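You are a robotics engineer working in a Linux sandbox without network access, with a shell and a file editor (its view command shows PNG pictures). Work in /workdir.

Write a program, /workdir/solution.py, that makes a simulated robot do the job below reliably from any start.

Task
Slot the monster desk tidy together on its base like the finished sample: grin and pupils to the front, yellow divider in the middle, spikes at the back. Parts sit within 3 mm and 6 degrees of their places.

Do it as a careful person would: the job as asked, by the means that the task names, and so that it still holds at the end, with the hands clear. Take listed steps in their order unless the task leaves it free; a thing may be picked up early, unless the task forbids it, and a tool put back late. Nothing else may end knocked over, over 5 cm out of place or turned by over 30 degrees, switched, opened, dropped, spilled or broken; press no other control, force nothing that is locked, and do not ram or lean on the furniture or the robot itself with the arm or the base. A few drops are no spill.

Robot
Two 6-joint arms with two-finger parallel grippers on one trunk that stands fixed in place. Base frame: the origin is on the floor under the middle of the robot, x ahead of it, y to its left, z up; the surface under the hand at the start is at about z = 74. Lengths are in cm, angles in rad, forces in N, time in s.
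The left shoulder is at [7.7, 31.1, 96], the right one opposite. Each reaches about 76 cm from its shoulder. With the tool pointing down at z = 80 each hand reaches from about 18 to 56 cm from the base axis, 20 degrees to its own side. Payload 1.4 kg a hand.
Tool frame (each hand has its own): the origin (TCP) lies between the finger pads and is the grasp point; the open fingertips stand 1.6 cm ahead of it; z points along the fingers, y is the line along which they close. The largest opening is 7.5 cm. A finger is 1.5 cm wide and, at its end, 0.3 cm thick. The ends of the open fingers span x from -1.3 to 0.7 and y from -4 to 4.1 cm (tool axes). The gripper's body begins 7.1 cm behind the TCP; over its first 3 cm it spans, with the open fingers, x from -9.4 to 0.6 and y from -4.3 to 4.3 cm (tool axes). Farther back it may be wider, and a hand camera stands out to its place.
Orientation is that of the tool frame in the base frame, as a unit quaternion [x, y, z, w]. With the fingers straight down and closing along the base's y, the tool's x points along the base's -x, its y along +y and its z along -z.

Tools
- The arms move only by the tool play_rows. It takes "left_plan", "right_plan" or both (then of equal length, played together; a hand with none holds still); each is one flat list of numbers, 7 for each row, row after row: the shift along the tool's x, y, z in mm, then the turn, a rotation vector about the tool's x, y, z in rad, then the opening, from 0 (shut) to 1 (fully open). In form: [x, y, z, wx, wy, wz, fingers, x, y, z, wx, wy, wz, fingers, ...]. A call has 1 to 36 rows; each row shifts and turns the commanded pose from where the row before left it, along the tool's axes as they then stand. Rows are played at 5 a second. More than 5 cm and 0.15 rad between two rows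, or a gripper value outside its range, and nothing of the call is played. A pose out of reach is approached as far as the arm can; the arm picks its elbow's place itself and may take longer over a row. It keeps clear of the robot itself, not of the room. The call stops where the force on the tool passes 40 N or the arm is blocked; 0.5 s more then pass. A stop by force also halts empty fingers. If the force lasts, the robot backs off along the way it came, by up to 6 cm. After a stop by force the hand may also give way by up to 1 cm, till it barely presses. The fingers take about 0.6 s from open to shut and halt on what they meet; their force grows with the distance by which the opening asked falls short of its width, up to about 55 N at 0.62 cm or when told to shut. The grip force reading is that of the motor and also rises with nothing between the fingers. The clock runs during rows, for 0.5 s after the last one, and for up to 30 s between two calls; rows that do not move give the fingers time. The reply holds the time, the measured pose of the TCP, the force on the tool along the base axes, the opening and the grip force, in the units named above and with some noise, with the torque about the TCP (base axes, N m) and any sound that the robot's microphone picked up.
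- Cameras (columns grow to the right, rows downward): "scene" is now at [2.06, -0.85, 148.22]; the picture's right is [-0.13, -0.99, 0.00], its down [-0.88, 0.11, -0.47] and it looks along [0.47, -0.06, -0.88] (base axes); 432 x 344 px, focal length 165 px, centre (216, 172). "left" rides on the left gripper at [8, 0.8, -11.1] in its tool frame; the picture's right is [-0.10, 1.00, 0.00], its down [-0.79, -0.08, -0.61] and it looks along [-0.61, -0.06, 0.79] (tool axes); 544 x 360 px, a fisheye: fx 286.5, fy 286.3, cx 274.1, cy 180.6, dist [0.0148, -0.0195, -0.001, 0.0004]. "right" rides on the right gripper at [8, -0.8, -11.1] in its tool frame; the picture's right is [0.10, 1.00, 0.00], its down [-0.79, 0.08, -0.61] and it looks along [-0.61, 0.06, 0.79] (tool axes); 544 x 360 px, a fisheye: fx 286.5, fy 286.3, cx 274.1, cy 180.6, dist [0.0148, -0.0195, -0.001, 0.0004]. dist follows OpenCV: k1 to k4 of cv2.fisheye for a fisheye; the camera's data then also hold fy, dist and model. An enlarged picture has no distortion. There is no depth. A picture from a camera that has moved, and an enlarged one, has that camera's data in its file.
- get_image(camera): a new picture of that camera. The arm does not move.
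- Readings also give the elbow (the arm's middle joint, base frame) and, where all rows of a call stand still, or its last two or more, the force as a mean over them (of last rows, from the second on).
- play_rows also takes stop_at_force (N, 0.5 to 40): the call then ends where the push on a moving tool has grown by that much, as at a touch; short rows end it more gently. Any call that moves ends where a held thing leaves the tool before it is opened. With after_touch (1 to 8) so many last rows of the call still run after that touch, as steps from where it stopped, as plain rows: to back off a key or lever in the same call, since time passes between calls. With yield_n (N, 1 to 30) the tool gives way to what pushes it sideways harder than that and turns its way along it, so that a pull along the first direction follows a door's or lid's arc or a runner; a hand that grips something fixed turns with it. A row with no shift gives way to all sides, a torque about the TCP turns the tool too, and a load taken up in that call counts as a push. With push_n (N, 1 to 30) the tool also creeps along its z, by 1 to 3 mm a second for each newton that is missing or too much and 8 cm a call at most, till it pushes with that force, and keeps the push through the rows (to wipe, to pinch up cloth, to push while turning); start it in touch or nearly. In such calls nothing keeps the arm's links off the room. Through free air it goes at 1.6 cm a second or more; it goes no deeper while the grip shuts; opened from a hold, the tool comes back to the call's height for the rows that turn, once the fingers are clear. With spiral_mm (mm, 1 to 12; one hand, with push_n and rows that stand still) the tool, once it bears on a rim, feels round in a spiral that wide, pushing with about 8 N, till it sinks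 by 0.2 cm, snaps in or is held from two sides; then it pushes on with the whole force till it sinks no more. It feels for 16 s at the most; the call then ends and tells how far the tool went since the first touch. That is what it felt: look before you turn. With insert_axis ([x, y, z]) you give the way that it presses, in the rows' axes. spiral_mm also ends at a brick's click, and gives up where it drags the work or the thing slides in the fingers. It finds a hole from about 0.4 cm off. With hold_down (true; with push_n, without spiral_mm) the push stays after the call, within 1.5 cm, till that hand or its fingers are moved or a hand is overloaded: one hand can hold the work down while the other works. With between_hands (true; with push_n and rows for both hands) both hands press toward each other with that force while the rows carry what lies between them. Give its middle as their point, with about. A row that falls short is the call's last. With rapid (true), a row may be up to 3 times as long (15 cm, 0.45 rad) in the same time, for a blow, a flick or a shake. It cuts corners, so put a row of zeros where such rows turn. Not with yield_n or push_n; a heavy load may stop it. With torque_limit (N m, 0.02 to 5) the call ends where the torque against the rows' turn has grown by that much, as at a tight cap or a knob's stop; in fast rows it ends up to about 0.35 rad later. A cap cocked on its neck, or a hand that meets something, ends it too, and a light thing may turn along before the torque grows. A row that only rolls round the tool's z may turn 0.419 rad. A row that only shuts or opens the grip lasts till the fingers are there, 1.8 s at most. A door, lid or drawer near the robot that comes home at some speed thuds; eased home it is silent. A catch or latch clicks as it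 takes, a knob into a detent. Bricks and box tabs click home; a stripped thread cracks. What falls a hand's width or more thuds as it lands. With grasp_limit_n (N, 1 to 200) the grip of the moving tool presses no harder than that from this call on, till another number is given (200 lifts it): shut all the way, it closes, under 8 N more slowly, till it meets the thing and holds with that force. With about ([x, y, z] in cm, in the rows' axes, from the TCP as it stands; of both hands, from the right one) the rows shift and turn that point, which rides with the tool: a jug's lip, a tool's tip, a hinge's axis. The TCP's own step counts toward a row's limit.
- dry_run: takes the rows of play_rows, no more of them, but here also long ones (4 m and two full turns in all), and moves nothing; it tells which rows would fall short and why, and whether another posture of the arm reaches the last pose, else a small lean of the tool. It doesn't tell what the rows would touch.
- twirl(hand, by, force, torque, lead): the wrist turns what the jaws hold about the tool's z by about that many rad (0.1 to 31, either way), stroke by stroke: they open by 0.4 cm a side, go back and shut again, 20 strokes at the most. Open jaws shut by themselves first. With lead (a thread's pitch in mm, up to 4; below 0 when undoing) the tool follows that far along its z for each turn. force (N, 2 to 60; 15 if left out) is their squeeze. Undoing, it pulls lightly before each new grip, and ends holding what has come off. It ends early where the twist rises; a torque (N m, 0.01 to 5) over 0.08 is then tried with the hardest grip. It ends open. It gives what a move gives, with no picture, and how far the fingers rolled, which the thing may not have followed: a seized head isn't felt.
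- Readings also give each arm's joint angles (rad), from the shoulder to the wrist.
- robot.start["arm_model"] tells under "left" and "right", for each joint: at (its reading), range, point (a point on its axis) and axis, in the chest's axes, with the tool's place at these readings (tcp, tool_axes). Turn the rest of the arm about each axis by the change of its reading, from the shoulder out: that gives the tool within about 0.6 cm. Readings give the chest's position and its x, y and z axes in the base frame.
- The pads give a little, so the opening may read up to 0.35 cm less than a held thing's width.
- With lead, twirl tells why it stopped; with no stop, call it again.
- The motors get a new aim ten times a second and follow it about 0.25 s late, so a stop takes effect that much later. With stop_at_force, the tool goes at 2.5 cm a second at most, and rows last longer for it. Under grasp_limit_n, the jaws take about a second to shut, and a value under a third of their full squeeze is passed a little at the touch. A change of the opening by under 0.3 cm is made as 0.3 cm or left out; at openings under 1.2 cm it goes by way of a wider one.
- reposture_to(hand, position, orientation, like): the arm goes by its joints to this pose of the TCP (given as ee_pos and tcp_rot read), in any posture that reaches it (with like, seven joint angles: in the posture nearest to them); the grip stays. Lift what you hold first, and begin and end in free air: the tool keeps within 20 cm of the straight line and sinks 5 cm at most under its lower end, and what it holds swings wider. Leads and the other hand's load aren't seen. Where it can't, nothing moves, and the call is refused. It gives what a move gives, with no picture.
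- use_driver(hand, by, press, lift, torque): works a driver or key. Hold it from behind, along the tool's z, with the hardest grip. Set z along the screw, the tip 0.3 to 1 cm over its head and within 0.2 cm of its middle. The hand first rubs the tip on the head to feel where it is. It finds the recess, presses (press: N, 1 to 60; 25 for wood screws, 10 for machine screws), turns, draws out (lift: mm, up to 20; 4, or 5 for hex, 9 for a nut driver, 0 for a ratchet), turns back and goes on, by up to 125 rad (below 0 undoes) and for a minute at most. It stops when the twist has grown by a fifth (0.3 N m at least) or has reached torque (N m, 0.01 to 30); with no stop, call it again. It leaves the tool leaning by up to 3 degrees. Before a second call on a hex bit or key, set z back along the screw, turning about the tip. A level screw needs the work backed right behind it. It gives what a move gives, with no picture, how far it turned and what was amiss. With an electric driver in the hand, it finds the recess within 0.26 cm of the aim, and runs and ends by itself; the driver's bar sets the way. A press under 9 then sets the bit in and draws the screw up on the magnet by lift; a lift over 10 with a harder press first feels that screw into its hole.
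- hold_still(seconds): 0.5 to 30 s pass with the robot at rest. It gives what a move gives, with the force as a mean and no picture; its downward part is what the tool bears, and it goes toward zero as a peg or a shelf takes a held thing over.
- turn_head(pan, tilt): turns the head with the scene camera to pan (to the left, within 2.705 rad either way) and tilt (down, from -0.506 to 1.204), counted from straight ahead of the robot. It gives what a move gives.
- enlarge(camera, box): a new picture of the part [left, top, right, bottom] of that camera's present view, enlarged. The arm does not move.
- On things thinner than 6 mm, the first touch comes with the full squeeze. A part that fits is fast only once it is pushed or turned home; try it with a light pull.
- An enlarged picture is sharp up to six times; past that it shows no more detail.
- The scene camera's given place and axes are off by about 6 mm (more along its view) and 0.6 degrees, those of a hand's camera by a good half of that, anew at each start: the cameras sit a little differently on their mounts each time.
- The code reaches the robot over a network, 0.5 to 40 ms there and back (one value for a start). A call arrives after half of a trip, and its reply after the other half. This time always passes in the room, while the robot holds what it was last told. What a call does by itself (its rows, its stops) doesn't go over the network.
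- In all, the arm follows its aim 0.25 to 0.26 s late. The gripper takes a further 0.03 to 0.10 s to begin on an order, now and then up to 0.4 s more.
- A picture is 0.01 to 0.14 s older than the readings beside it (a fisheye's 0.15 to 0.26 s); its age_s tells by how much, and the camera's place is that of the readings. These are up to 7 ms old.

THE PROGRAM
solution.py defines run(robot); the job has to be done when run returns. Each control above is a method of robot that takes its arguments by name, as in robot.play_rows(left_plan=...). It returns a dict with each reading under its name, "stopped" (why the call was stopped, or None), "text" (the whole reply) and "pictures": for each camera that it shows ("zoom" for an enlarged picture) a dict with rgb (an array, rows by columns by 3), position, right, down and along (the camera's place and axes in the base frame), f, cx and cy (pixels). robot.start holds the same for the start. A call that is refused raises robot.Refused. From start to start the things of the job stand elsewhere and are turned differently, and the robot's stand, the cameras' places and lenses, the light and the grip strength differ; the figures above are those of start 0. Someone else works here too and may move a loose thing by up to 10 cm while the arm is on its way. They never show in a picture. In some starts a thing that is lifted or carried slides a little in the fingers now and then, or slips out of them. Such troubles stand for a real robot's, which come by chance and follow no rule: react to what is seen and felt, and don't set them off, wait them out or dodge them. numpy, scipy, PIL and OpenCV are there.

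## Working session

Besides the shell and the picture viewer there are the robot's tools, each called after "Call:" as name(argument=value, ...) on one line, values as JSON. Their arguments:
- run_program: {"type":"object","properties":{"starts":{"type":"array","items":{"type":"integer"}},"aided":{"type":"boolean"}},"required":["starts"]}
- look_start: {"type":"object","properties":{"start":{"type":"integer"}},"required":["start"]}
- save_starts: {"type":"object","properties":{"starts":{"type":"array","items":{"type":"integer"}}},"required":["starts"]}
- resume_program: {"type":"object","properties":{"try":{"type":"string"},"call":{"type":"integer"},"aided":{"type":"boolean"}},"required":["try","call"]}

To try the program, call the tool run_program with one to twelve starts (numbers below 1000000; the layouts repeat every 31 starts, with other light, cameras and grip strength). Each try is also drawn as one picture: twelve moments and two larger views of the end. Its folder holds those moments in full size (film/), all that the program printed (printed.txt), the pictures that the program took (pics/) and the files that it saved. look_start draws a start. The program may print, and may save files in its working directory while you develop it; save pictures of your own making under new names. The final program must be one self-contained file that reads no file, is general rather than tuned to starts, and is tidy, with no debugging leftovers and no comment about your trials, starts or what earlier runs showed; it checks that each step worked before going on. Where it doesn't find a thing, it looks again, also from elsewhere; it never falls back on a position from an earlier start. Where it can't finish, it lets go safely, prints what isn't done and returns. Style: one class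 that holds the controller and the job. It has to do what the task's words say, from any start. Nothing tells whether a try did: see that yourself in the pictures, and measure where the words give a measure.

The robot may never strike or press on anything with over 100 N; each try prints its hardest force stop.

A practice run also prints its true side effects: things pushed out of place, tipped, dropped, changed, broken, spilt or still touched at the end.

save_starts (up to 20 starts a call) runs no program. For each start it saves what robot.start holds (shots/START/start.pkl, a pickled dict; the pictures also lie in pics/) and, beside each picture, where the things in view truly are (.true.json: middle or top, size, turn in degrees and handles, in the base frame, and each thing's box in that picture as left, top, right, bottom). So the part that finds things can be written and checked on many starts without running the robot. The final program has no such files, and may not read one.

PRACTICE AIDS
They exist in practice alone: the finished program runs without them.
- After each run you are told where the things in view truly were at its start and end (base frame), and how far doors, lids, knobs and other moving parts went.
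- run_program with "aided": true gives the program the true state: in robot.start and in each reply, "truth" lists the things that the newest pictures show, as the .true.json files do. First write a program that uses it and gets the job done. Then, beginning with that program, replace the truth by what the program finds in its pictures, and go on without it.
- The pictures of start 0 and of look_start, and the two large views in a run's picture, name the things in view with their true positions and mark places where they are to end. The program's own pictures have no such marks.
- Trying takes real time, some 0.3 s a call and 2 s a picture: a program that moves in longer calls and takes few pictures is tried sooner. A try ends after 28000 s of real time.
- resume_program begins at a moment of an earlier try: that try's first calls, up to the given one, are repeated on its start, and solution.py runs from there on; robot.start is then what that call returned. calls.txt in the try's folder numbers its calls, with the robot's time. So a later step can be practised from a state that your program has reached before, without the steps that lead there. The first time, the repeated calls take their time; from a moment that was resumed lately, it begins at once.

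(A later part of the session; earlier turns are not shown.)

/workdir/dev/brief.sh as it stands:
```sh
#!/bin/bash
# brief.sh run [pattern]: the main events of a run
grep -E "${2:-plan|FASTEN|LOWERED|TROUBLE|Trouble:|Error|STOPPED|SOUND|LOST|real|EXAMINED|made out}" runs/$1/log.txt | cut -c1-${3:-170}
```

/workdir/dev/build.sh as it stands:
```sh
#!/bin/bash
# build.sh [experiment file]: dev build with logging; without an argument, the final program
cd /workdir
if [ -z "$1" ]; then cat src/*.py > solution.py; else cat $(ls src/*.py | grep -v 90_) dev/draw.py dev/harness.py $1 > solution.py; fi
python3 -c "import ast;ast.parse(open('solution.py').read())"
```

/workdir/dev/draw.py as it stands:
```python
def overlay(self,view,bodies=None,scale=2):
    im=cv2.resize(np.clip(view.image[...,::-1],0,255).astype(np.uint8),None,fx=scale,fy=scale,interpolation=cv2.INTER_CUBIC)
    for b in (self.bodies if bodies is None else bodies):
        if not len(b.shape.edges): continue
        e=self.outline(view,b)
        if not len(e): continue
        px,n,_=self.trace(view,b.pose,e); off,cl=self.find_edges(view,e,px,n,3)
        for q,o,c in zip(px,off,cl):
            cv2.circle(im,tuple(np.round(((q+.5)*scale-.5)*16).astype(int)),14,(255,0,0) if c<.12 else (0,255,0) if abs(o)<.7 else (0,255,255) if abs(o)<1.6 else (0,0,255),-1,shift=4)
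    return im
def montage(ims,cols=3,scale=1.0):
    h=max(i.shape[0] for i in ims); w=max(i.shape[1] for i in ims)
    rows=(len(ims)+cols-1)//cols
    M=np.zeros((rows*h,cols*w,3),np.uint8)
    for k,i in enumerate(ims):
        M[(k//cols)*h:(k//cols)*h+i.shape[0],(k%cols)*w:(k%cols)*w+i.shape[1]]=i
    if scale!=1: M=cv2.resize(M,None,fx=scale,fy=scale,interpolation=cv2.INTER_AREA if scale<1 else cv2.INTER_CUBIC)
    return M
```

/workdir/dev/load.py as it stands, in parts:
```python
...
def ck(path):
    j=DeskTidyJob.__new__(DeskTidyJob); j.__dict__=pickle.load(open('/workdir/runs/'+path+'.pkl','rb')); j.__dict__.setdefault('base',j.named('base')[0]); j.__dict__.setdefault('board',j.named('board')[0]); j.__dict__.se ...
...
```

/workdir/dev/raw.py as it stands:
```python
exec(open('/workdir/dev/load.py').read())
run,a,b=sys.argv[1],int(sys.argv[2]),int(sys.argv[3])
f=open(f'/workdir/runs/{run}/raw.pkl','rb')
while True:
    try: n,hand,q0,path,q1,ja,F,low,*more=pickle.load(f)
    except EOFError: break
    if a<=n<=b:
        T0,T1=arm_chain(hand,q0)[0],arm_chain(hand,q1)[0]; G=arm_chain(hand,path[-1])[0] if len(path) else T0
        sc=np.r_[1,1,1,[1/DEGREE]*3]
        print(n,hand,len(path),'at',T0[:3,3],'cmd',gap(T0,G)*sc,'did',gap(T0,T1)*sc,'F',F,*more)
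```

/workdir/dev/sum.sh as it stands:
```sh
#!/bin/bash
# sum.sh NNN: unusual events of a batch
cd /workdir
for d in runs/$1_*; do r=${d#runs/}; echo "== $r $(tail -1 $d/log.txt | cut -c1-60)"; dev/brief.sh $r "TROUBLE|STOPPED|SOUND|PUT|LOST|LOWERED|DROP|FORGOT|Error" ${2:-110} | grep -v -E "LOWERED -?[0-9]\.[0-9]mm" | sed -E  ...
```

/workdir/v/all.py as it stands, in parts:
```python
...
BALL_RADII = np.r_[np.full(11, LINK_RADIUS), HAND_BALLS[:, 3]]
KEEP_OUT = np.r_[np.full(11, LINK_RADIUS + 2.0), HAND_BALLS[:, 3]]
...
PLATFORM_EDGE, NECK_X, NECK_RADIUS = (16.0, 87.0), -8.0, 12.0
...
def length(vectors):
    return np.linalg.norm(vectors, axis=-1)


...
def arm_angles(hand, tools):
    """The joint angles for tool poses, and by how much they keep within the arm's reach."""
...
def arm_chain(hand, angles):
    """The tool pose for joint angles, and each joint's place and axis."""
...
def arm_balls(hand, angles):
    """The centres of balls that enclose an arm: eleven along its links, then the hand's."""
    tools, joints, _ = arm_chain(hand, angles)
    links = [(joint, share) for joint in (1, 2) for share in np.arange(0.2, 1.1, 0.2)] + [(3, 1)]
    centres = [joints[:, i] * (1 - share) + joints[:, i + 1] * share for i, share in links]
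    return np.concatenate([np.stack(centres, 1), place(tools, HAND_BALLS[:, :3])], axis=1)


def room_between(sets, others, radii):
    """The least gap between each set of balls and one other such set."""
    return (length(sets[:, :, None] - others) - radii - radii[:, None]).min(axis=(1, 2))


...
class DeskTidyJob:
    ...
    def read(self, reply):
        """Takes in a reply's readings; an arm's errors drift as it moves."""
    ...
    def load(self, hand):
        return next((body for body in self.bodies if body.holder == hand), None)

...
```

Call:
run_program(starts=[1030,1031,1038,1040,1041,1045,1050,1076], aided=true)

```text
start 1030: the program ran to its end; ended at 741 s after 466 calls; force stops 0; side effects: none; picture: runs/045_start1030/film.png
truly, at the start (base frame, cm): side panel middle [34.5, 29.5, 79.2], turned -90.0 degrees; side panel middle [34.5, 44.0, 79.2], turned -90.0 degrees; spiked panel middle [47.0, 45.0, 80.9], turned -90.0 degrees; divider panel middle [50.5, 29.5, 78.9], turned -90.0 degrees; face panel middle [36.0, -5.5, 79.5], turned -90.0 degrees; wooden eye middle [26.1, 5.9, 76.4], turned -109.0 degrees; wooden eye middle [22.7, -30.4, 74.8], turned -30.0 degrees; desk tidy base middle [40.5, 12.0, 75.6], turned -90.0 degrees; desk tidy project board middle [39.5, 12.0, 75.4], turned -90.0 degrees; red jumper middle [43.3, -54.9, 76.7], its own corners (two of the hem, then the upper outer ends) [[44.2, -45.6, 74.5], [48.6, -66.1, 74.2], [42.2, -57.0, 74.1], [41.1, -55.7, 74.1]], the middle of its top edge [50.5, -57.3, 74.2], 15% lying open; finished desk tidy middle [48.3, -20.5, 81.6], turned -90.0 degrees
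truly, at the end (base frame, cm): side panel middle [40.6, 7.0, 79.9], turned 0.0 degrees; side panel middle [40.6, 17.0, 79.9], turned -180.0 degrees; spiked panel middle [44.6, 12.0, 82.3], turned -90.0 degrees; divider panel middle [40.5, 12.0, 80.3], turned 90.0 degrees; face panel middle [36.6, 11.9, 80.9], turned -90.0 degrees; wooden eye middle [36.6, 14.5, 85.8], turned -89.0 degrees; wooden eye middle [36.6, 9.3, 85.8], turned -89.0 degrees; red jumper middle [43.3, -54.9, 76.7], its own corners (two of the hem, then the upper outer ends) [[44.2, -45.6, 74.5], [48.6, -66.1, 74.2], [42.2, -57.0, 74.1], [41.1, -55.7, 74.1]], the middle of its top edge [50.5, -57.3, 74.2], 15% lying open; desk tidy project board middle [39.5, 12.0, 75.4], turned -90.0 degrees; desk tidy base middle [40.5, 12.0, 75.6], turned -90.0 degrees; finished desk tidy middle [48.3, -20.5, 81.6], turned -90.0 degrees
The desk tidy is complete.

start 1031: the program ran to its end; ended at 640 s after 448 calls; force stops 0; side effects: none; picture: runs/045_start1031/film.png
truly, at the start (base frame, cm): side panel middle [39.5, 19.5, 79.2], turned -90.0 degrees; side panel middle [39.5, 34.0, 79.2], turned -90.0 degrees; spiked panel middle [52.0, 35.0, 80.9], turned -90.0 degrees; divider panel middle [55.5, 19.5, 78.9], turned -90.0 degrees; face panel middle [41.0, -15.5, 79.5], turned -90.0 degrees; wooden eye middle [40.0, -38.8, 76.4], turned -91.0 degrees; wooden eye middle [49.0, -15.7, 76.4], turned -130.0 degrees; finished desk tidy middle [53.3, -30.5, 81.6], turned -90.0 degrees; desk tidy base middle [45.5, 2.0, 75.6], turned -90.0 degrees; desk tidy project board middle [44.5, 2.0, 75.4], turned -90.0 degrees; red jumper middle [48.3, -64.9, 76.7], its own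 corners (two of the hem, then the upper outer ends) [[49.2, -55.6, 74.5], [53.5, -76.1, 74.2], [47.2, -67.0, 74.1], [46.0, -65.7, 74.1]], the middle of its top edge [55.5, -67.4, 74.2], 15% lying open
truly, at the end (base frame, cm): side panel middle [45.6, -3.0, 79.9], turned 0.0 degrees; side panel middle [45.6, 7.0, 79.9], turned 0.0 degrees; spiked panel middle [49.6, 2.0, 82.3], turned 90.0 degrees; divider panel middle [45.5, 2.0, 80.3], turned -90.0 degrees; face panel middle [41.5, 2.0, 80.9], turned -90.0 degrees; wooden eye middle [41.6, -0.6, 85.8], turned -90.0 degrees; wooden eye middle [41.6, 4.6, 85.8], turned -90.0 degrees; red jumper middle [48.3, -64.9, 76.7], its own corners (two of the hem, then the upper outer ends) [[49.2, -55.6, 74.5], [53.5, -76.1, 74.2], [47.2, -67.0, 74.1], [46.0, -65.7, 74.1]], the middle of its top edge [55.5, -67.4, 74.2], 15% lying open; finished desk tidy middle [53.3, -30.5, 81.6], turned -90.0 degrees
The desk tidy is complete.

start 1038: the program ran to its end; ended at 825 s after 556 calls; force stops 0; side effects: none; picture: runs/045_start1038/film.png
truly, at the start (base frame, cm): side panel middle [49.5, 9.5, 79.2], turned -90.0 degrees; side panel middle [49.5, 24.0, 79.2], turned -90.0 degrees; spiked panel middle [62.0, 25.0, 80.9], turned -90.0 degrees; divider panel middle [65.5, 9.5, 78.9], turned -90.0 degrees; face panel middle [51.0, -25.5, 79.5], turned -90.0 degrees; wooden eye middle [52.5, -50.7, 75.5], turned -4.0 degrees; wooden eye middle [52.0, -42.5, 76.4], turned 149.0 degrees; desk tidy base middle [55.5, -8.0, 75.6], turned -90.0 degrees; desk tidy project board middle [54.5, -8.0, 75.4], turned -90.0 degrees; finished desk tidy middle [63.3, -40.5, 81.6], turned -90.0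 degrees
truly, at the end (base frame, cm): side panel middle [53.0, -12.9, 79.9], turned 179.0 degrees; side panel middle [53.1, -2.9, 79.9], turned -1.0 degrees; spiked panel middle [57.1, -7.9, 82.3], turned -91.0 degrees; divider panel middle [53.1, -7.9, 80.3], turned 89.0 degrees; face panel middle [49.0, -7.8, 80.9], turned -91.0 degrees; wooden eye middle [49.0, -10.4, 85.8], turned -90.0 degrees; wooden eye middle [49.1, -5.2, 85.8], turned -90.0 degrees
Setback: the left hand cannot get at the divider.
The desk tidy is complete.

start 1040: the program ran to its end; ended at 810 s after 511 calls; force stops 0; side effects: none; picture: runs/045_start1040/film.png
truly, at the start (base frame, cm): side panel middle [44.5, 24.5, 79.2], turned -90.0 degrees; side panel middle [44.5, 39.0, 79.2], turned -90.0 degrees; spiked panel middle [57.0, 40.0, 80.9], turned -90.0 degrees; divider panel middle [60.5, 24.5, 78.9], turned -90.0 degrees; face panel middle [46.0, -10.5, 79.5], turned -90.0 degrees; wooden eye middle [57.7, -6.8, 76.4], turned -107.0 degrees; wooden eye middle [45.4, -36.4, 74.8], turned 39.0 degrees; red jumper middle [53.3, -59.9, 76.7], its own corners (two of the hem, then the upper outer ends) [[54.2, -50.6, 74.5], [58.6, -71.1, 74.2], [52.3, -62.0, 74.1], [51.1, -60.7, 74.1]], the middle of its top edge [60.5, -62.3, 74.2], 15% lying open; finished desk tidy middle [58.3, -25.5, 81.6], turned -90.0 degrees
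truly, at the end (base frame, cm): side panel middle [50.7, 2.0, 79.9], turned 0.0 degrees; side panel middle [50.7, 12.0, 79.9], turned 179.0 degrees; spiked panel middle [54.7, 7.0, 82.3], turned 90.0 degrees; divider panel middle [50.7, 7.0, 80.3], turned -90.0 degrees; face panel middle [46.7, 7.1, 80.9], turned -90.0 degrees; wooden eye middle [46.7, 9.7, 85.8], turned -90.0 degrees; wooden eye middle [46.7, 4.5, 85.8], turned -91.0 degrees; red jumper middle [53.3, -59.9, 76.7], its own corners (two of the hem, then the upper outer ends) [[54.2, -50.6, 74.5], [58.6, -71.1, 74.2], [52.3, -62.0, 74.1], [51.1, -60.7, 74.1]], the middle of its top edge [60.5, -62.3, 74.2], 15% lying open
The desk tidy is complete.

start 1041: the program ran to its end; ended at 762 s after 492 calls; force stops 0; side effects: none; picture: runs/045_start1041/film.png
truly, at the start (base frame, cm): side panel middle [39.5, 14.5, 79.2], turned -90.0 degrees; side panel middle [39.5, 29.0, 79.2], turned -90.0 degrees; spiked panel middle [52.0, 30.0, 80.9], turned -90.0 degrees; divider panel middle [55.5, 14.5, 78.9], turned -90.0 degrees; face panel middle [41.0, -20.5, 79.5], turned -90.0 degrees; wooden eye middle [25.6, -44.8, 74.8], turned 120.0 degrees; wooden eye middle [33.3, -13.3, 76.4], turned -123.0 degrees; desk tidy base middle [45.5, -3.0, 75.6], turned -90.0 degrees; desk tidy project board middle [44.5, -3.0, 75.4], turned -90.0 degrees; finished desk tidy middle [53.3, -35.5, 81.6], turned -90.0 degrees
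truly, at the end (base frame, cm): side panel middle [45.6, -8.0, 79.9], turned 0.0 degrees; side panel middle [45.6, 2.0, 79.9], turned 0.0 degrees; spiked panel middle [49.6, -3.0, 82.3], turned 90.0 degrees; divider panel middle [45.6, -3.0, 80.3], turned -90.0 degrees; face panel middle [41.6, -3.0, 80.9], turned -90.0 degrees; wooden eye middle [41.6, -5.5, 85.8], turned -90.0 degrees; wooden eye middle [41.6, -0.3, 85.8], turned -90.0 degrees; finished desk tidy middle [53.3, -35.5, 81.6], turned -90.0 degrees; red jumper middle [48.3, -69.9, 76.7], its own corners (two of the hem, then the upper outer ends) [[49.2, -60.6, 74.5], [53.5, -81.1, 74.2], [47.2, -72.0, 74.1], [46.0, -70.7, 74.1]], the middle of its top edge [55.5, -72.4, 74.2], 15% lying open
The desk tidy is complete.

start 1045: the program ran to its end; ended at 771 s after 548 calls; force stops 0; side effects: none; picture: runs/045_start1045/film.png
truly, at the start (base frame, cm): side panel middle [49.5, 14.5, 79.2], turned -90.0 degrees; side panel middle [49.5, 29.0, 79.2], turned -90.0 degrees; spiked panel middle [62.0, 30.0, 80.9], turned -90.0 degrees; divider panel middle [65.5, 14.5, 78.9], turned -90.0 degrees; face panel middle [51.0, -20.5, 79.5], turned -90.0 degrees; wooden eye middle [38.8, -1.0, 76.4], turned 139.0 degrees; wooden eye middle [45.7, -13.9, 76.4], turned 171.0 degrees; finished desk tidy middle [63.3, -35.5, 81.6], turned -90.0 degrees; red jumper middle [58.3, -69.9, 76.7], its own corners (two of the hem, then the upper outer ends) [[59.2, -60.6, 74.5], [63.6, -81.1, 74.2], [57.3, -72.0, 74.1], [56.1, -70.7, 74.1]], the middle of its top edge [65.5, -72.3, 74.2], 15% lying open
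truly, at the end (base frame, cm): side panel middle [52.5, -7.6, 79.9], turned 178.0 degrees; side panel middle [52.8, 2.4, 79.9], turned 178.0 degrees; spiked panel middle [56.6, -2.7, 82.3], turned -92.0 degrees; divider panel middle [52.6, -2.6, 80.3], turned 88.0 degrees; face panel middle [48.6, -2.4, 80.9], turned -92.0 degrees; wooden eye middle [48.7, 0.1, 85.8], turned -92.0 degrees; wooden eye middle [48.5, -5.0, 85.8], turned -92.0 degrees
truly, parts that move: second right window handle turns from 0 (shut) to 90 (open) degrees: 0 at the start, 0 to 0 on the way, 0 at the end
The desk tidy is complete.

start 1050: the program ran to its end; ended at 606 s after 405 calls; force stops 0; side effects: none; picture: runs/045_start1050/film.png
truly, at the start (base frame, cm): side panel middle [34.5, 24.5, 79.2], turned -90.0 degrees; side panel middle [34.5, 39.0, 79.2], turned -90.0 degrees; spiked panel middle [47.0, 40.0, 80.9], turned -90.0 degrees; divider panel middle [50.5, 24.5, 78.9], turned -90.0 degrees; face panel middle [36.0, -10.5, 79.5], turned -90.0 degrees; wooden eye middle [32.6, -4.8, 76.4], turned -149.0 degrees; wooden eye middle [32.3, -13.2, 76.4], turned -36.0 degrees; finished desk tidy middle [48.3, -25.5, 81.6], turned -90.0 degrees; red jumper middle [43.3, -59.9, 76.7], its own corners (two of the hem, then the upper outer ends) [[44.2, -50.6, 74.5], [48.6, -71.1, 74.2], [42.3, -62.0, 74.1], [41.1, -60.7, 74.1]], the middle of its top edge [50.5, -62.3, 74.2], 15% lying open
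truly, at the end (base frame, cm): side panel middle [40.5, 2.0, 79.9], turned 180.0 degrees; side panel middle [40.5, 12.0, 79.9], turned 180.0 degrees; spiked panel middle [44.5, 7.0, 82.3], turned 90.0 degrees; divider panel middle [40.5, 7.0, 80.3], turned 90.0 degrees; face panel middle [36.5, 7.0, 80.9], turned -90.0 degrees; wooden eye middle [36.6, 9.6, 85.8], turned -90.0 degrees; wooden eye middle [36.5, 4.4, 85.8], turned -91.0 degrees; red jumper middle [43.3, -59.9, 76.7], its own corners (two of the hem, then the upper outer ends) [[44.2, -50.6, 74.5], [48.6, -71.1, 74.2], [42.3, -62.0, 74.1], [41.1, -60.7, 74.1]], the middle of its top edge [50.5, -62.3, 74.2], 15% lying open; finished desk tidy middle [48.3, -25.5, 81.6], turned -90.0 degrees; desk tidy project board middle [39.5, 7.0, 75.4], turned -90.0 degrees; desk tidy base middle [40.5, 7.0, 75.6], turned -90.0 degrees
The desk tidy is complete.

start 1076: the program ran to its end; ended at 856 s after 607 calls; force stops 0; side effects: none; picture: runs/045_start1076/film.png
truly, at the start (base frame, cm): side panel middle [49.5, 14.5, 79.2], turned -90.0 degrees; side panel middle [49.5, 29.0, 79.2], turned -90.0 degrees; spiked panel middle [62.0, 30.0, 80.9], turned -90.0 degrees; divider panel middle [65.5, 14.5, 78.9], turned -90.0 degrees; face panel middle [51.0, -20.5, 79.5], turned -90.0 degrees; wooden eye middle [38.8, -1.0, 76.4], turned 139.0 degrees; wooden eye middle [45.7, -13.9, 76.4], turned 171.0 degrees; desk tidy base middle [55.5, -3.0, 75.6], turned -90.0 degrees; desk tidy project board middle [54.5, -3.0, 75.4], turned -90.0 degrees; finished desk tidy middle [63.3, -35.5, 81.6], turned -90.0 degrees
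truly, at the end (base frame, cm): side panel middle [53.2, -8.1, 79.9], turned 178.0 degrees; side panel middle [53.5, 1.9, 79.9], turned 178.0 degrees; spiked panel middle [57.3, -3.2, 82.3], turned -92.0 degrees; divider panel middle [53.3, -3.1, 80.3], turned 88.0 degrees; face panel middle [49.3, -3.0, 80.9], turned -92.0 degrees; wooden eye middle [49.5, -0.4, 85.8], turned -92.0 degrees; wooden eye middle [49.3, -5.6, 85.8], turned -91.0 degrees
truly, parts that move: second right window handle turns from 0 (shut) to 90 (open) degrees: 0 at the start, 0 to 0 on the way, 0 at the end
Setback: the left hand was stopped on its way.
The desk tidy is complete.
```

```bash
cd /workdir; dev/sum.sh 045
```

```text
== 045_start1030  741.4 #466 real 683 cpu 142 MB 280
== 045_start1031  640.0 #448 real 646 cpu 129 MB 291
== 045_start1038  825.4 #556 real 745 cpu 144 MB 280
  80.5 #25     look 10 left sid:44/0.91 spi:104/1.00 eye*:62/0.10 d[0.1 0.  0.1 0.  0.  0. ] L
  80.5 #25 EXAMINED eye [58.2 31.9 75.8] z [-0.94 -0.01  0.33] y [-0.03 -0.99 -0.13] FORGOTTEN
 255.2 #160 TROUBLE the left hand cannot get at the divider
== 045_start1040  810.2 #511 real 739 cpu 169 MB 295
== 045_start1041  762.0 #492 real 725 cpu 152 MB 282
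  71.0 #26     look 10 left eye*:75/0.27 d[ 0.  0. -0.  0.  0.  0.] LOST
  71.0 #26 EXAMINED eye [22.3 35.3 75.8] z [-0.48 -0.81  0.34] y [ 0.85 -0.52 -0.03] FORGOTTEN
== 045_start1045  771.4 #548 real 798 cpu 139 MB 297
== 045_start1050  605.7 #405 real 582 cpu 105 MB 286
== 045_start1076  856.2 #607 real 860 cpu 168 MB 287
 741.9 #541 TROUBLE the left hand was stopped on its way
```

```bash
cd /workdir; grep -B14 -A6 "TROUBLE" runs/045_start1076/log.txt | cut -c1-200; python3 dev/raw.py 045_start1076 539 542; grep -B12 -A3 "TROUBLE" runs/045_start1038/log.txt | cut -c1-200
```

```text
 694.7 #524     look 228 right cam 1.3mm 0.20d sid:99/0.73 div:64/0.92 fac:67/0.39 bas:46/0.43 eye*:68/0.75 d[ 0.3  1.4 -0.9 -1.4 -0.  -0.6] 
 694.7 #524 FASTEN eye [-0.6 -0.6  0.8 -0.1  0.4 -0.3]
 694.7 #524 SEATS right side:0.8mm/0.3d left side:0.3mm/0.4d divider:0.5mm/0.3d spikes:0.2mm/0.3d face:0.4mm/0.4d left eye:0.0mm/0.0d
 694.7 #524 ADVANCE right eye
 694.7 #524 plan eye None [ 45.8 -12.9  75. ] 0.23 right [-0.5   0.   -0.87  0.45  0.    2.08] w 1.6 lean 0 insert cpu 0.0
 712.6 #529     steer right 0.18/0.20
 712.6 #530     look 229 right cam 2.6mm 0.44d sam:64/0.97 sid:31/0.97 div:15/0.73 fac:42/0.62 bas:76/0.64 eye*:67/0.90 d[ 0.  0.  0.  0. -0.  0.] 
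 714.6 #531     steer right 0.05/0.20
 714.6 #532     look 230 right cam 0.4mm 0.03d sam:29/0.97 sid:27/0.96 div:9/0.33 fac:28/0.43 bas:64/0.62 eye*:69/0.91 d[ 0. -0.  0.  0.  0.  0.] 
 714.6 #532     steer right 0.04/0.24
 717.6 #534     steer right 0.05/0.12
 722.8 #537     steer right 0.06/0.60
 722.8 #537 TAKEN right 1.56 34.7 rise 3.61
 722.8 #538     look 231 right cam 1.1mm 0.28d sam:73/0.79 sid:13/0.92 spi:11/0.55 div:22/0.68 fac:38/0.55 bas:89/0.67 eye*:58/0.88 d[ 0.7 -1.3 -0.6  0.1  0.4  0.2] 
 741.9 #541 TROUBLE the left hand was stopped on its way
 754.7 #551     look 232 None cam 0.3mm 0.02d sam:1009/0.88 sid:97/0.98 sid:131/0.91 spi:171/0.75 div:127/0.94 fac:299/0.94 bas:243/0.80 eye:75/1.00  
 754.7 #551 ADVANCE right eye
 754.7 #551 plan eye right [ 18.8 -46.2  97.5] 1.02 right [-0.5   0.   -0.87  0.45  0.    2.08] w 1.6 lean 0 insert cpu 0.0
 754.7 #552     look 233 right cam 0.4mm 0.27d sam:56/0.96 eye*:52/1.00 d[-0.4 -0.7  0.4 -0.1  0.7  0.1] 
 775.3 #556     look 234 left cam 3.3mm 0.38d sam:111/0.92 sid:81/1.00 sid:156/0.65 spi:112/0.63 div:69/0.97 fac:316/0.92 bas:231/0.74 eye:75/0.96 eye*:50/0.84 d[ 2.7 -0.  -1.5 -0.1 -1.4 -0.1] 
 775.3 #557     look 235 right cam 4.2mm 0.66d sid:174/0.85 sid:103/0.65 spi:163/0.99 div:132/0.87 fac:137/0.75 bas:142/0.46 eye:26/0.46 eye:52/0.63  
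539 right 33 at [ 45.57 -14.48  79.84] cmd [ 3.64  7.58 10.36  8.42  4.71 97.47] did [ 3.75  7.43 11.15  7.87  4.21 97.08] F [-0.7, 0.5, -0.1]
541 left 53 at [19.71 36.94 99.77] cmd [ 18.03 -41.52 -11.8   51.1  -43.33 -81.22] did [ 17.74 -34.83   2.54  56.99 -40.08 -77.91] F [0.9, -3.1, 1.5]
542 left 29 at [ 37.45   2.11 102.31] cmd [-17.68  34.89  -2.38 -56.64  40.71  77.49] did [-17.25  35.07  -2.36 -55.71  40.63  77.07] F [0.6, 0.2, -0.7]
 228.7 #143 FASTEN side [ 0.7 -0.2 -0.2 -0.4  0.1  0.1]
 228.7 #143 SEATS right side:0.7mm/0.4d left side:0.0mm/0.0d
 228.7 #143 ADVANCE divider
 228.7 #143 plan divider None [66.6  9.3 74.9] 14.36 left [-0.   -0.77 -0.64 -5.97  1.41  2.93] w 1.3 lean 0 hand_over cpu 3.4
 244.0 #147     steer left 0.08/0.20
 244.0 #148     look 57 left cam 1.3mm 0.12d div*:234/1.00 d[ 0. -0. -0.  0.  0.  0.] 
 246.6 #150     steer left 0.11/0.14
 246.6 #151     look 58 left cam 1.5mm 0.21d div*:214/1.00 d[ 0.  0.  0.  0. -0.  0.] 
 248.8 #153     steer left 0.16/0.06
 248.8 #154     look 59 left cam 0.3mm 0.02d div*:211/1.00 d[0. 0. 0. 0. 0. 0.] 
 251.7 #157     steer left 0.19/0.07
 255.2 #160     steer left 1.03/0.12
 255.2 #160 TROUBLE the left hand cannot get at the divider
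 264.8 #170     look 60 None cam 0.4mm 0.01d sam:932/0.84 sid:140/1.00 sid:196/0.80 spi:295/0.91 div:264/0.62 fac:295/0.93 bas:363/0.86 eye:75/0.92 eye:57/0.72  
 264.8 #170 ADVANCE divider
 264.8 #170 plan divider None [66.6  9.3 74.9] 15.47 left [-0.   -0.77 -0.64 -5.97  1.41  2.93] w 1.3 lean 0 hand_over cpu 3.4
```

View /workdir/runs/045_start1076/film.png

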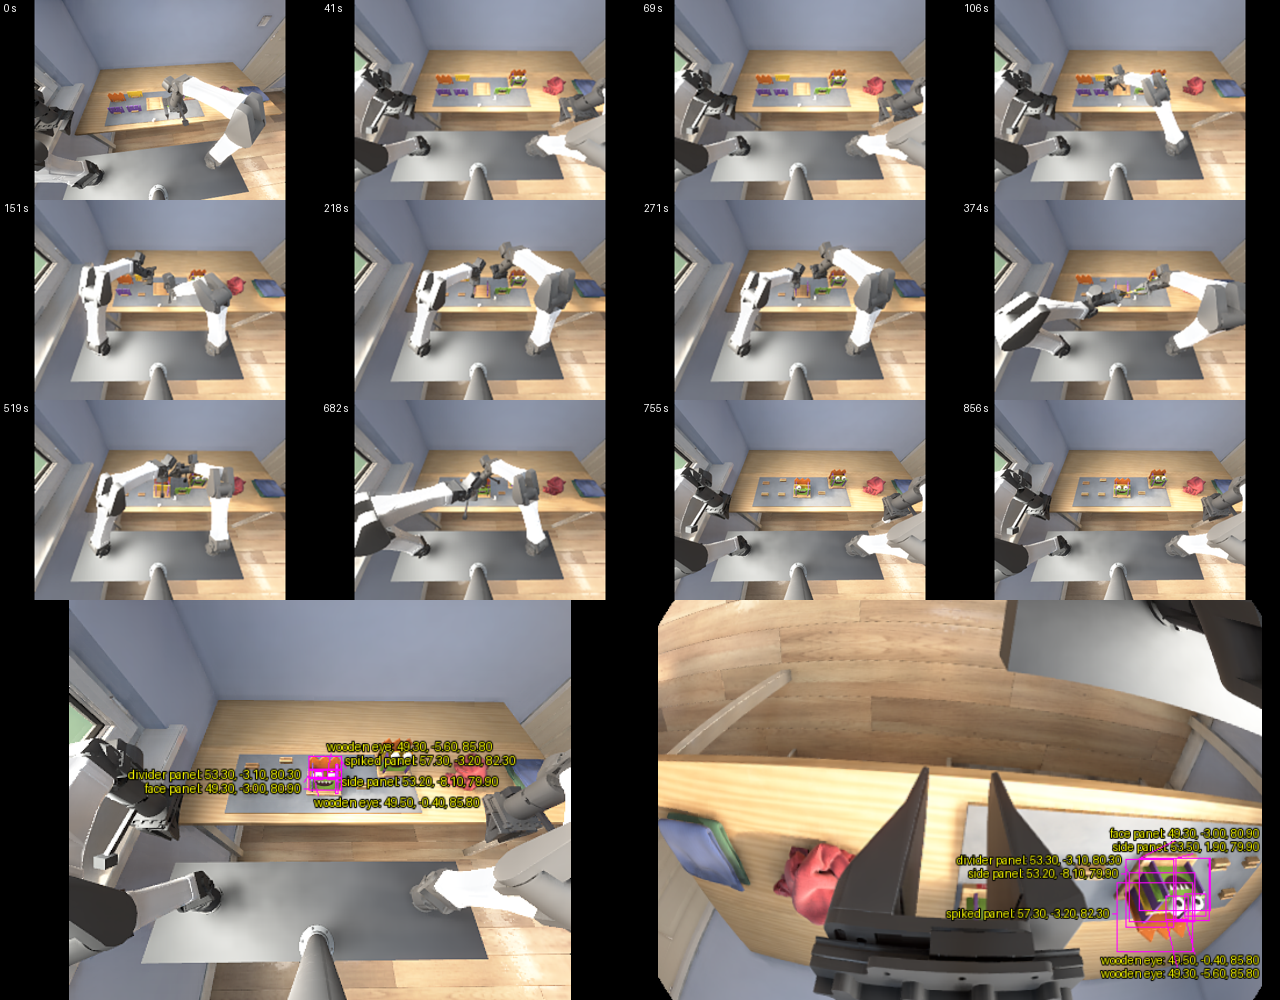

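```bash
cd /workdir; sed -n '538,543p' runs/045_start1076/calls.txt; cat dev/raw.py; cat > v/t.py <<'EOF'
exec(open('/workdir/dev/load.py').read())
f=open('/workdir/runs/045_start1076/raw.pkl','rb'); R=[]
while True:
    try: R.append(pickle.load(f))
    except EOFError: break
j=ck('045_start1076/ck541')
n,h,q0,path,q1,ja,F,low=[r for r in R if r[0]==541][0]
print(q0,q1,ja)
T=arm_chain(h,path)[0]; b=arm_balls(h,path); ob=arm_balls('right',j.arms['right'].angles[None])[0]
for i,q in enumerate(path):
    if i%2==0: print(i,q,T[i,:3,3],'slack',arm_angles(h,T[i])[1].round(2),'other',room_between(b[i:i+1],ob,KEEP_OUT).round(1),'plat',(length(np.maximum(b[i][:, ::2] - PLATFORM_EDGE, 0)) - BALL_RADII).min().round(1),'neck',((length(b[i][:, :2] - (NECK_X, 0)) - BALL_RADII).min() - NECK_RADIUS).round(1))
EOF
python3 v/t.py
```

```text
538 722.9 s enlarge
539 731.2 s play_rows
540 740.7 s play_rows
541 741.9 s play_rows
542 748.5 s play_rows
543 753.7 s play_rows
exec(open('/workdir/dev/load.py').read())
run,a,b=sys.argv[1],int(sys.argv[2]),int(sys.argv[3])
f=open(f'/workdir/runs/{run}/raw.pkl','rb')
while True:
    try: n,hand,q0,path,q1,ja,F,low,*more=pickle.load(f)
    except EOFError: break
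    if a<=n<=b:
        T0,T1=arm_chain(hand,q0)[0],arm_chain(hand,q1)[0]; G=arm_chain(hand,path[-1])[0] if len(path) else T0
        sc=np.r_[1,1,1,[1/DEGREE]*3]
        print(n,hand,len(path),'at',T0[:3,3],'cmd',gap(T0,G)*sc,'did',gap(T0,T1)*sc,'F',F,*more)
[-0.41 -0.29  2.    1.43  1.53 -0.38] [ 1.1   0.34  1.65  0.68  2.57 -0.67] [1.101, 0.344, 0.0, 1.644, 0.681, 2.567, -0.668]
0 [-0.41 -0.29  1.97  1.44  1.53 -0.38] [ 20.19  37.16 100.48] slack 0.09 other [36.5] plat 9.3 neck 12.4
2 [-0.41 -0.27  1.9   1.47  1.53 -0.38] [ 21.09  37.58 101.91] slack 0.07 other [36.8] plat 9.3 neck 12.6
4 [-0.41 -0.26  1.82  1.49  1.53 -0.38] [ 21.92  37.97 103.36] slack 0.05 other [37.1] plat 9.3 neck 12.8
6 [-0.41 -0.25  1.75  1.51  1.53 -0.38] [ 22.67  38.33 104.82] slack 0.03 other [37.5] plat 9.3 neck 13.0
8 [-0.38 -0.24  1.75  1.49  1.55 -0.39] [ 23.29  38.37 104.7 ] slack 0.05 other [37.] plat 9.3 neck 13.3
10 [-0.32 -0.22  1.75  1.46  1.59 -0.4 ] [ 24.57  38.36 104.46] slack 0.08 other [35.7] plat 9.4 neck 13.9
12 [-0.23 -0.18  1.74  1.41  1.66 -0.42] [ 26.58  38.07 104.16] slack 0.13 other [33.8] plat 9.4 neck 14.7
14 [-0.1  -0.14  1.73  1.34  1.75 -0.44] [ 29.36  37.17 103.83] slack 0.19 other [30.9] plat 9.4 neck 15.5
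16 [ 0.02 -0.09  1.72  1.28  1.84 -0.47] [ 32.12  35.64 103.6 ] slack 0.26 other [27.7] plat 9.5 neck 16.2
18 [ 0.15 -0.04  1.71  1.21  1.92 -0.49] [ 34.74  33.47 103.45] slack 0.33 other [24.2] plat 9.5 neck 16.6
20 [ 0.27  0.    1.7   1.14  2.01 -0.51] [ 37.06  30.68 103.37] slack 0.39 other [20.5] plat 9.5 neck 16.7
22 [ 0.4   0.05  1.69  1.08  2.1  -0.54] [ 38.97  27.34 103.36] slack 0.46 other [16.7] plat 9.5 neck 16.5
24 [ 0.52  0.1   1.68  1.01  2.19 -0.56] [ 40.35  23.5  103.4 ] slack 0.52 other [13.] plat 9.5 neck 16.2
26 [ 0.65  0.14  1.67  0.95  2.27 -0.58] [ 41.08  19.29 103.49] slack 0.59 other [9.5] plat 9.4 neck 15.6
28 [ 0.77  0.19  1.66  0.88  2.36 -0.61] [ 41.09  14.81 103.6 ] slack 0.66 other [6.9] plat 9.4 neck 14.5
30 [ 0.9   0.23  1.65  0.81  2.45 -0.63] [ 40.33  10.21 103.72] slack 0.66 other [6.] plat 9.3 neck 12.9
32 [ 1.02  0.28  1.64  0.75  2.54 -0.66] [ 38.76   5.63 103.85] slack 0.57 other [3.6] plat 9.3 neck 10.8
34 [ 1.08  0.3   1.64  0.71  2.58 -0.67] [ 37.67   3.4  103.9 ] slack 0.53 other [2.5] plat 9.2 neck 9.6
36 [ 1.11  0.32  1.64  0.7   2.6  -0.67] [ 37.05   2.31 103.93] slack 0.5 other [2.] plat 9.2 neck 9.0
38 [ 1.11  0.38  1.65  0.63  2.57 -0.7 ] [ 37.62   1.17 101.16] slack 0.54 other [2.4] plat 9.1 neck 9.1
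40 [ 1.11  0.44  1.66  0.57  2.53 -0.72] [38.1   0.19 98.32] slack 0.57 other [2.5] plat 9.0 neck 9.3
42 [ 1.1   0.53  1.68  0.47  2.48 -0.76] [38.67 -0.99 93.98] slack 0.63 other [3.] plat 8.8 neck 9.3
44 [ 1.1   0.56  1.69  0.44  2.46 -0.77] [38.82 -1.31 92.52] slack 0.64 other [3.1] plat 8.7 neck 9.4
46 [ 1.13  0.6   1.66  0.38  2.49 -0.7 ] [38.17 -3.46 91.64] slack 0.62 other [2.9] plat 8.5 neck 8.6
48 [ 1.15  0.63  1.65  0.35  2.5  -0.67] [37.79 -4.53 91.19] slack 0.61 other [2.6] plat 8.5 neck 8.2
50 [ 1.15  0.67  1.68  0.28  2.5  -0.67] [37.77 -4.59 89.04] slack 0.61 other [3.4] plat 8.3 neck 8.2
52 [ 1.15  0.69  1.69  0.25  2.5  -0.67] [37.74 -4.58 87.97] slack 0.61 other [3.8] plat 7.5 neck 8.2
```

```bash
cd /workdir; dev/build.sh dev/x12.py
```

```text
(no output)
```

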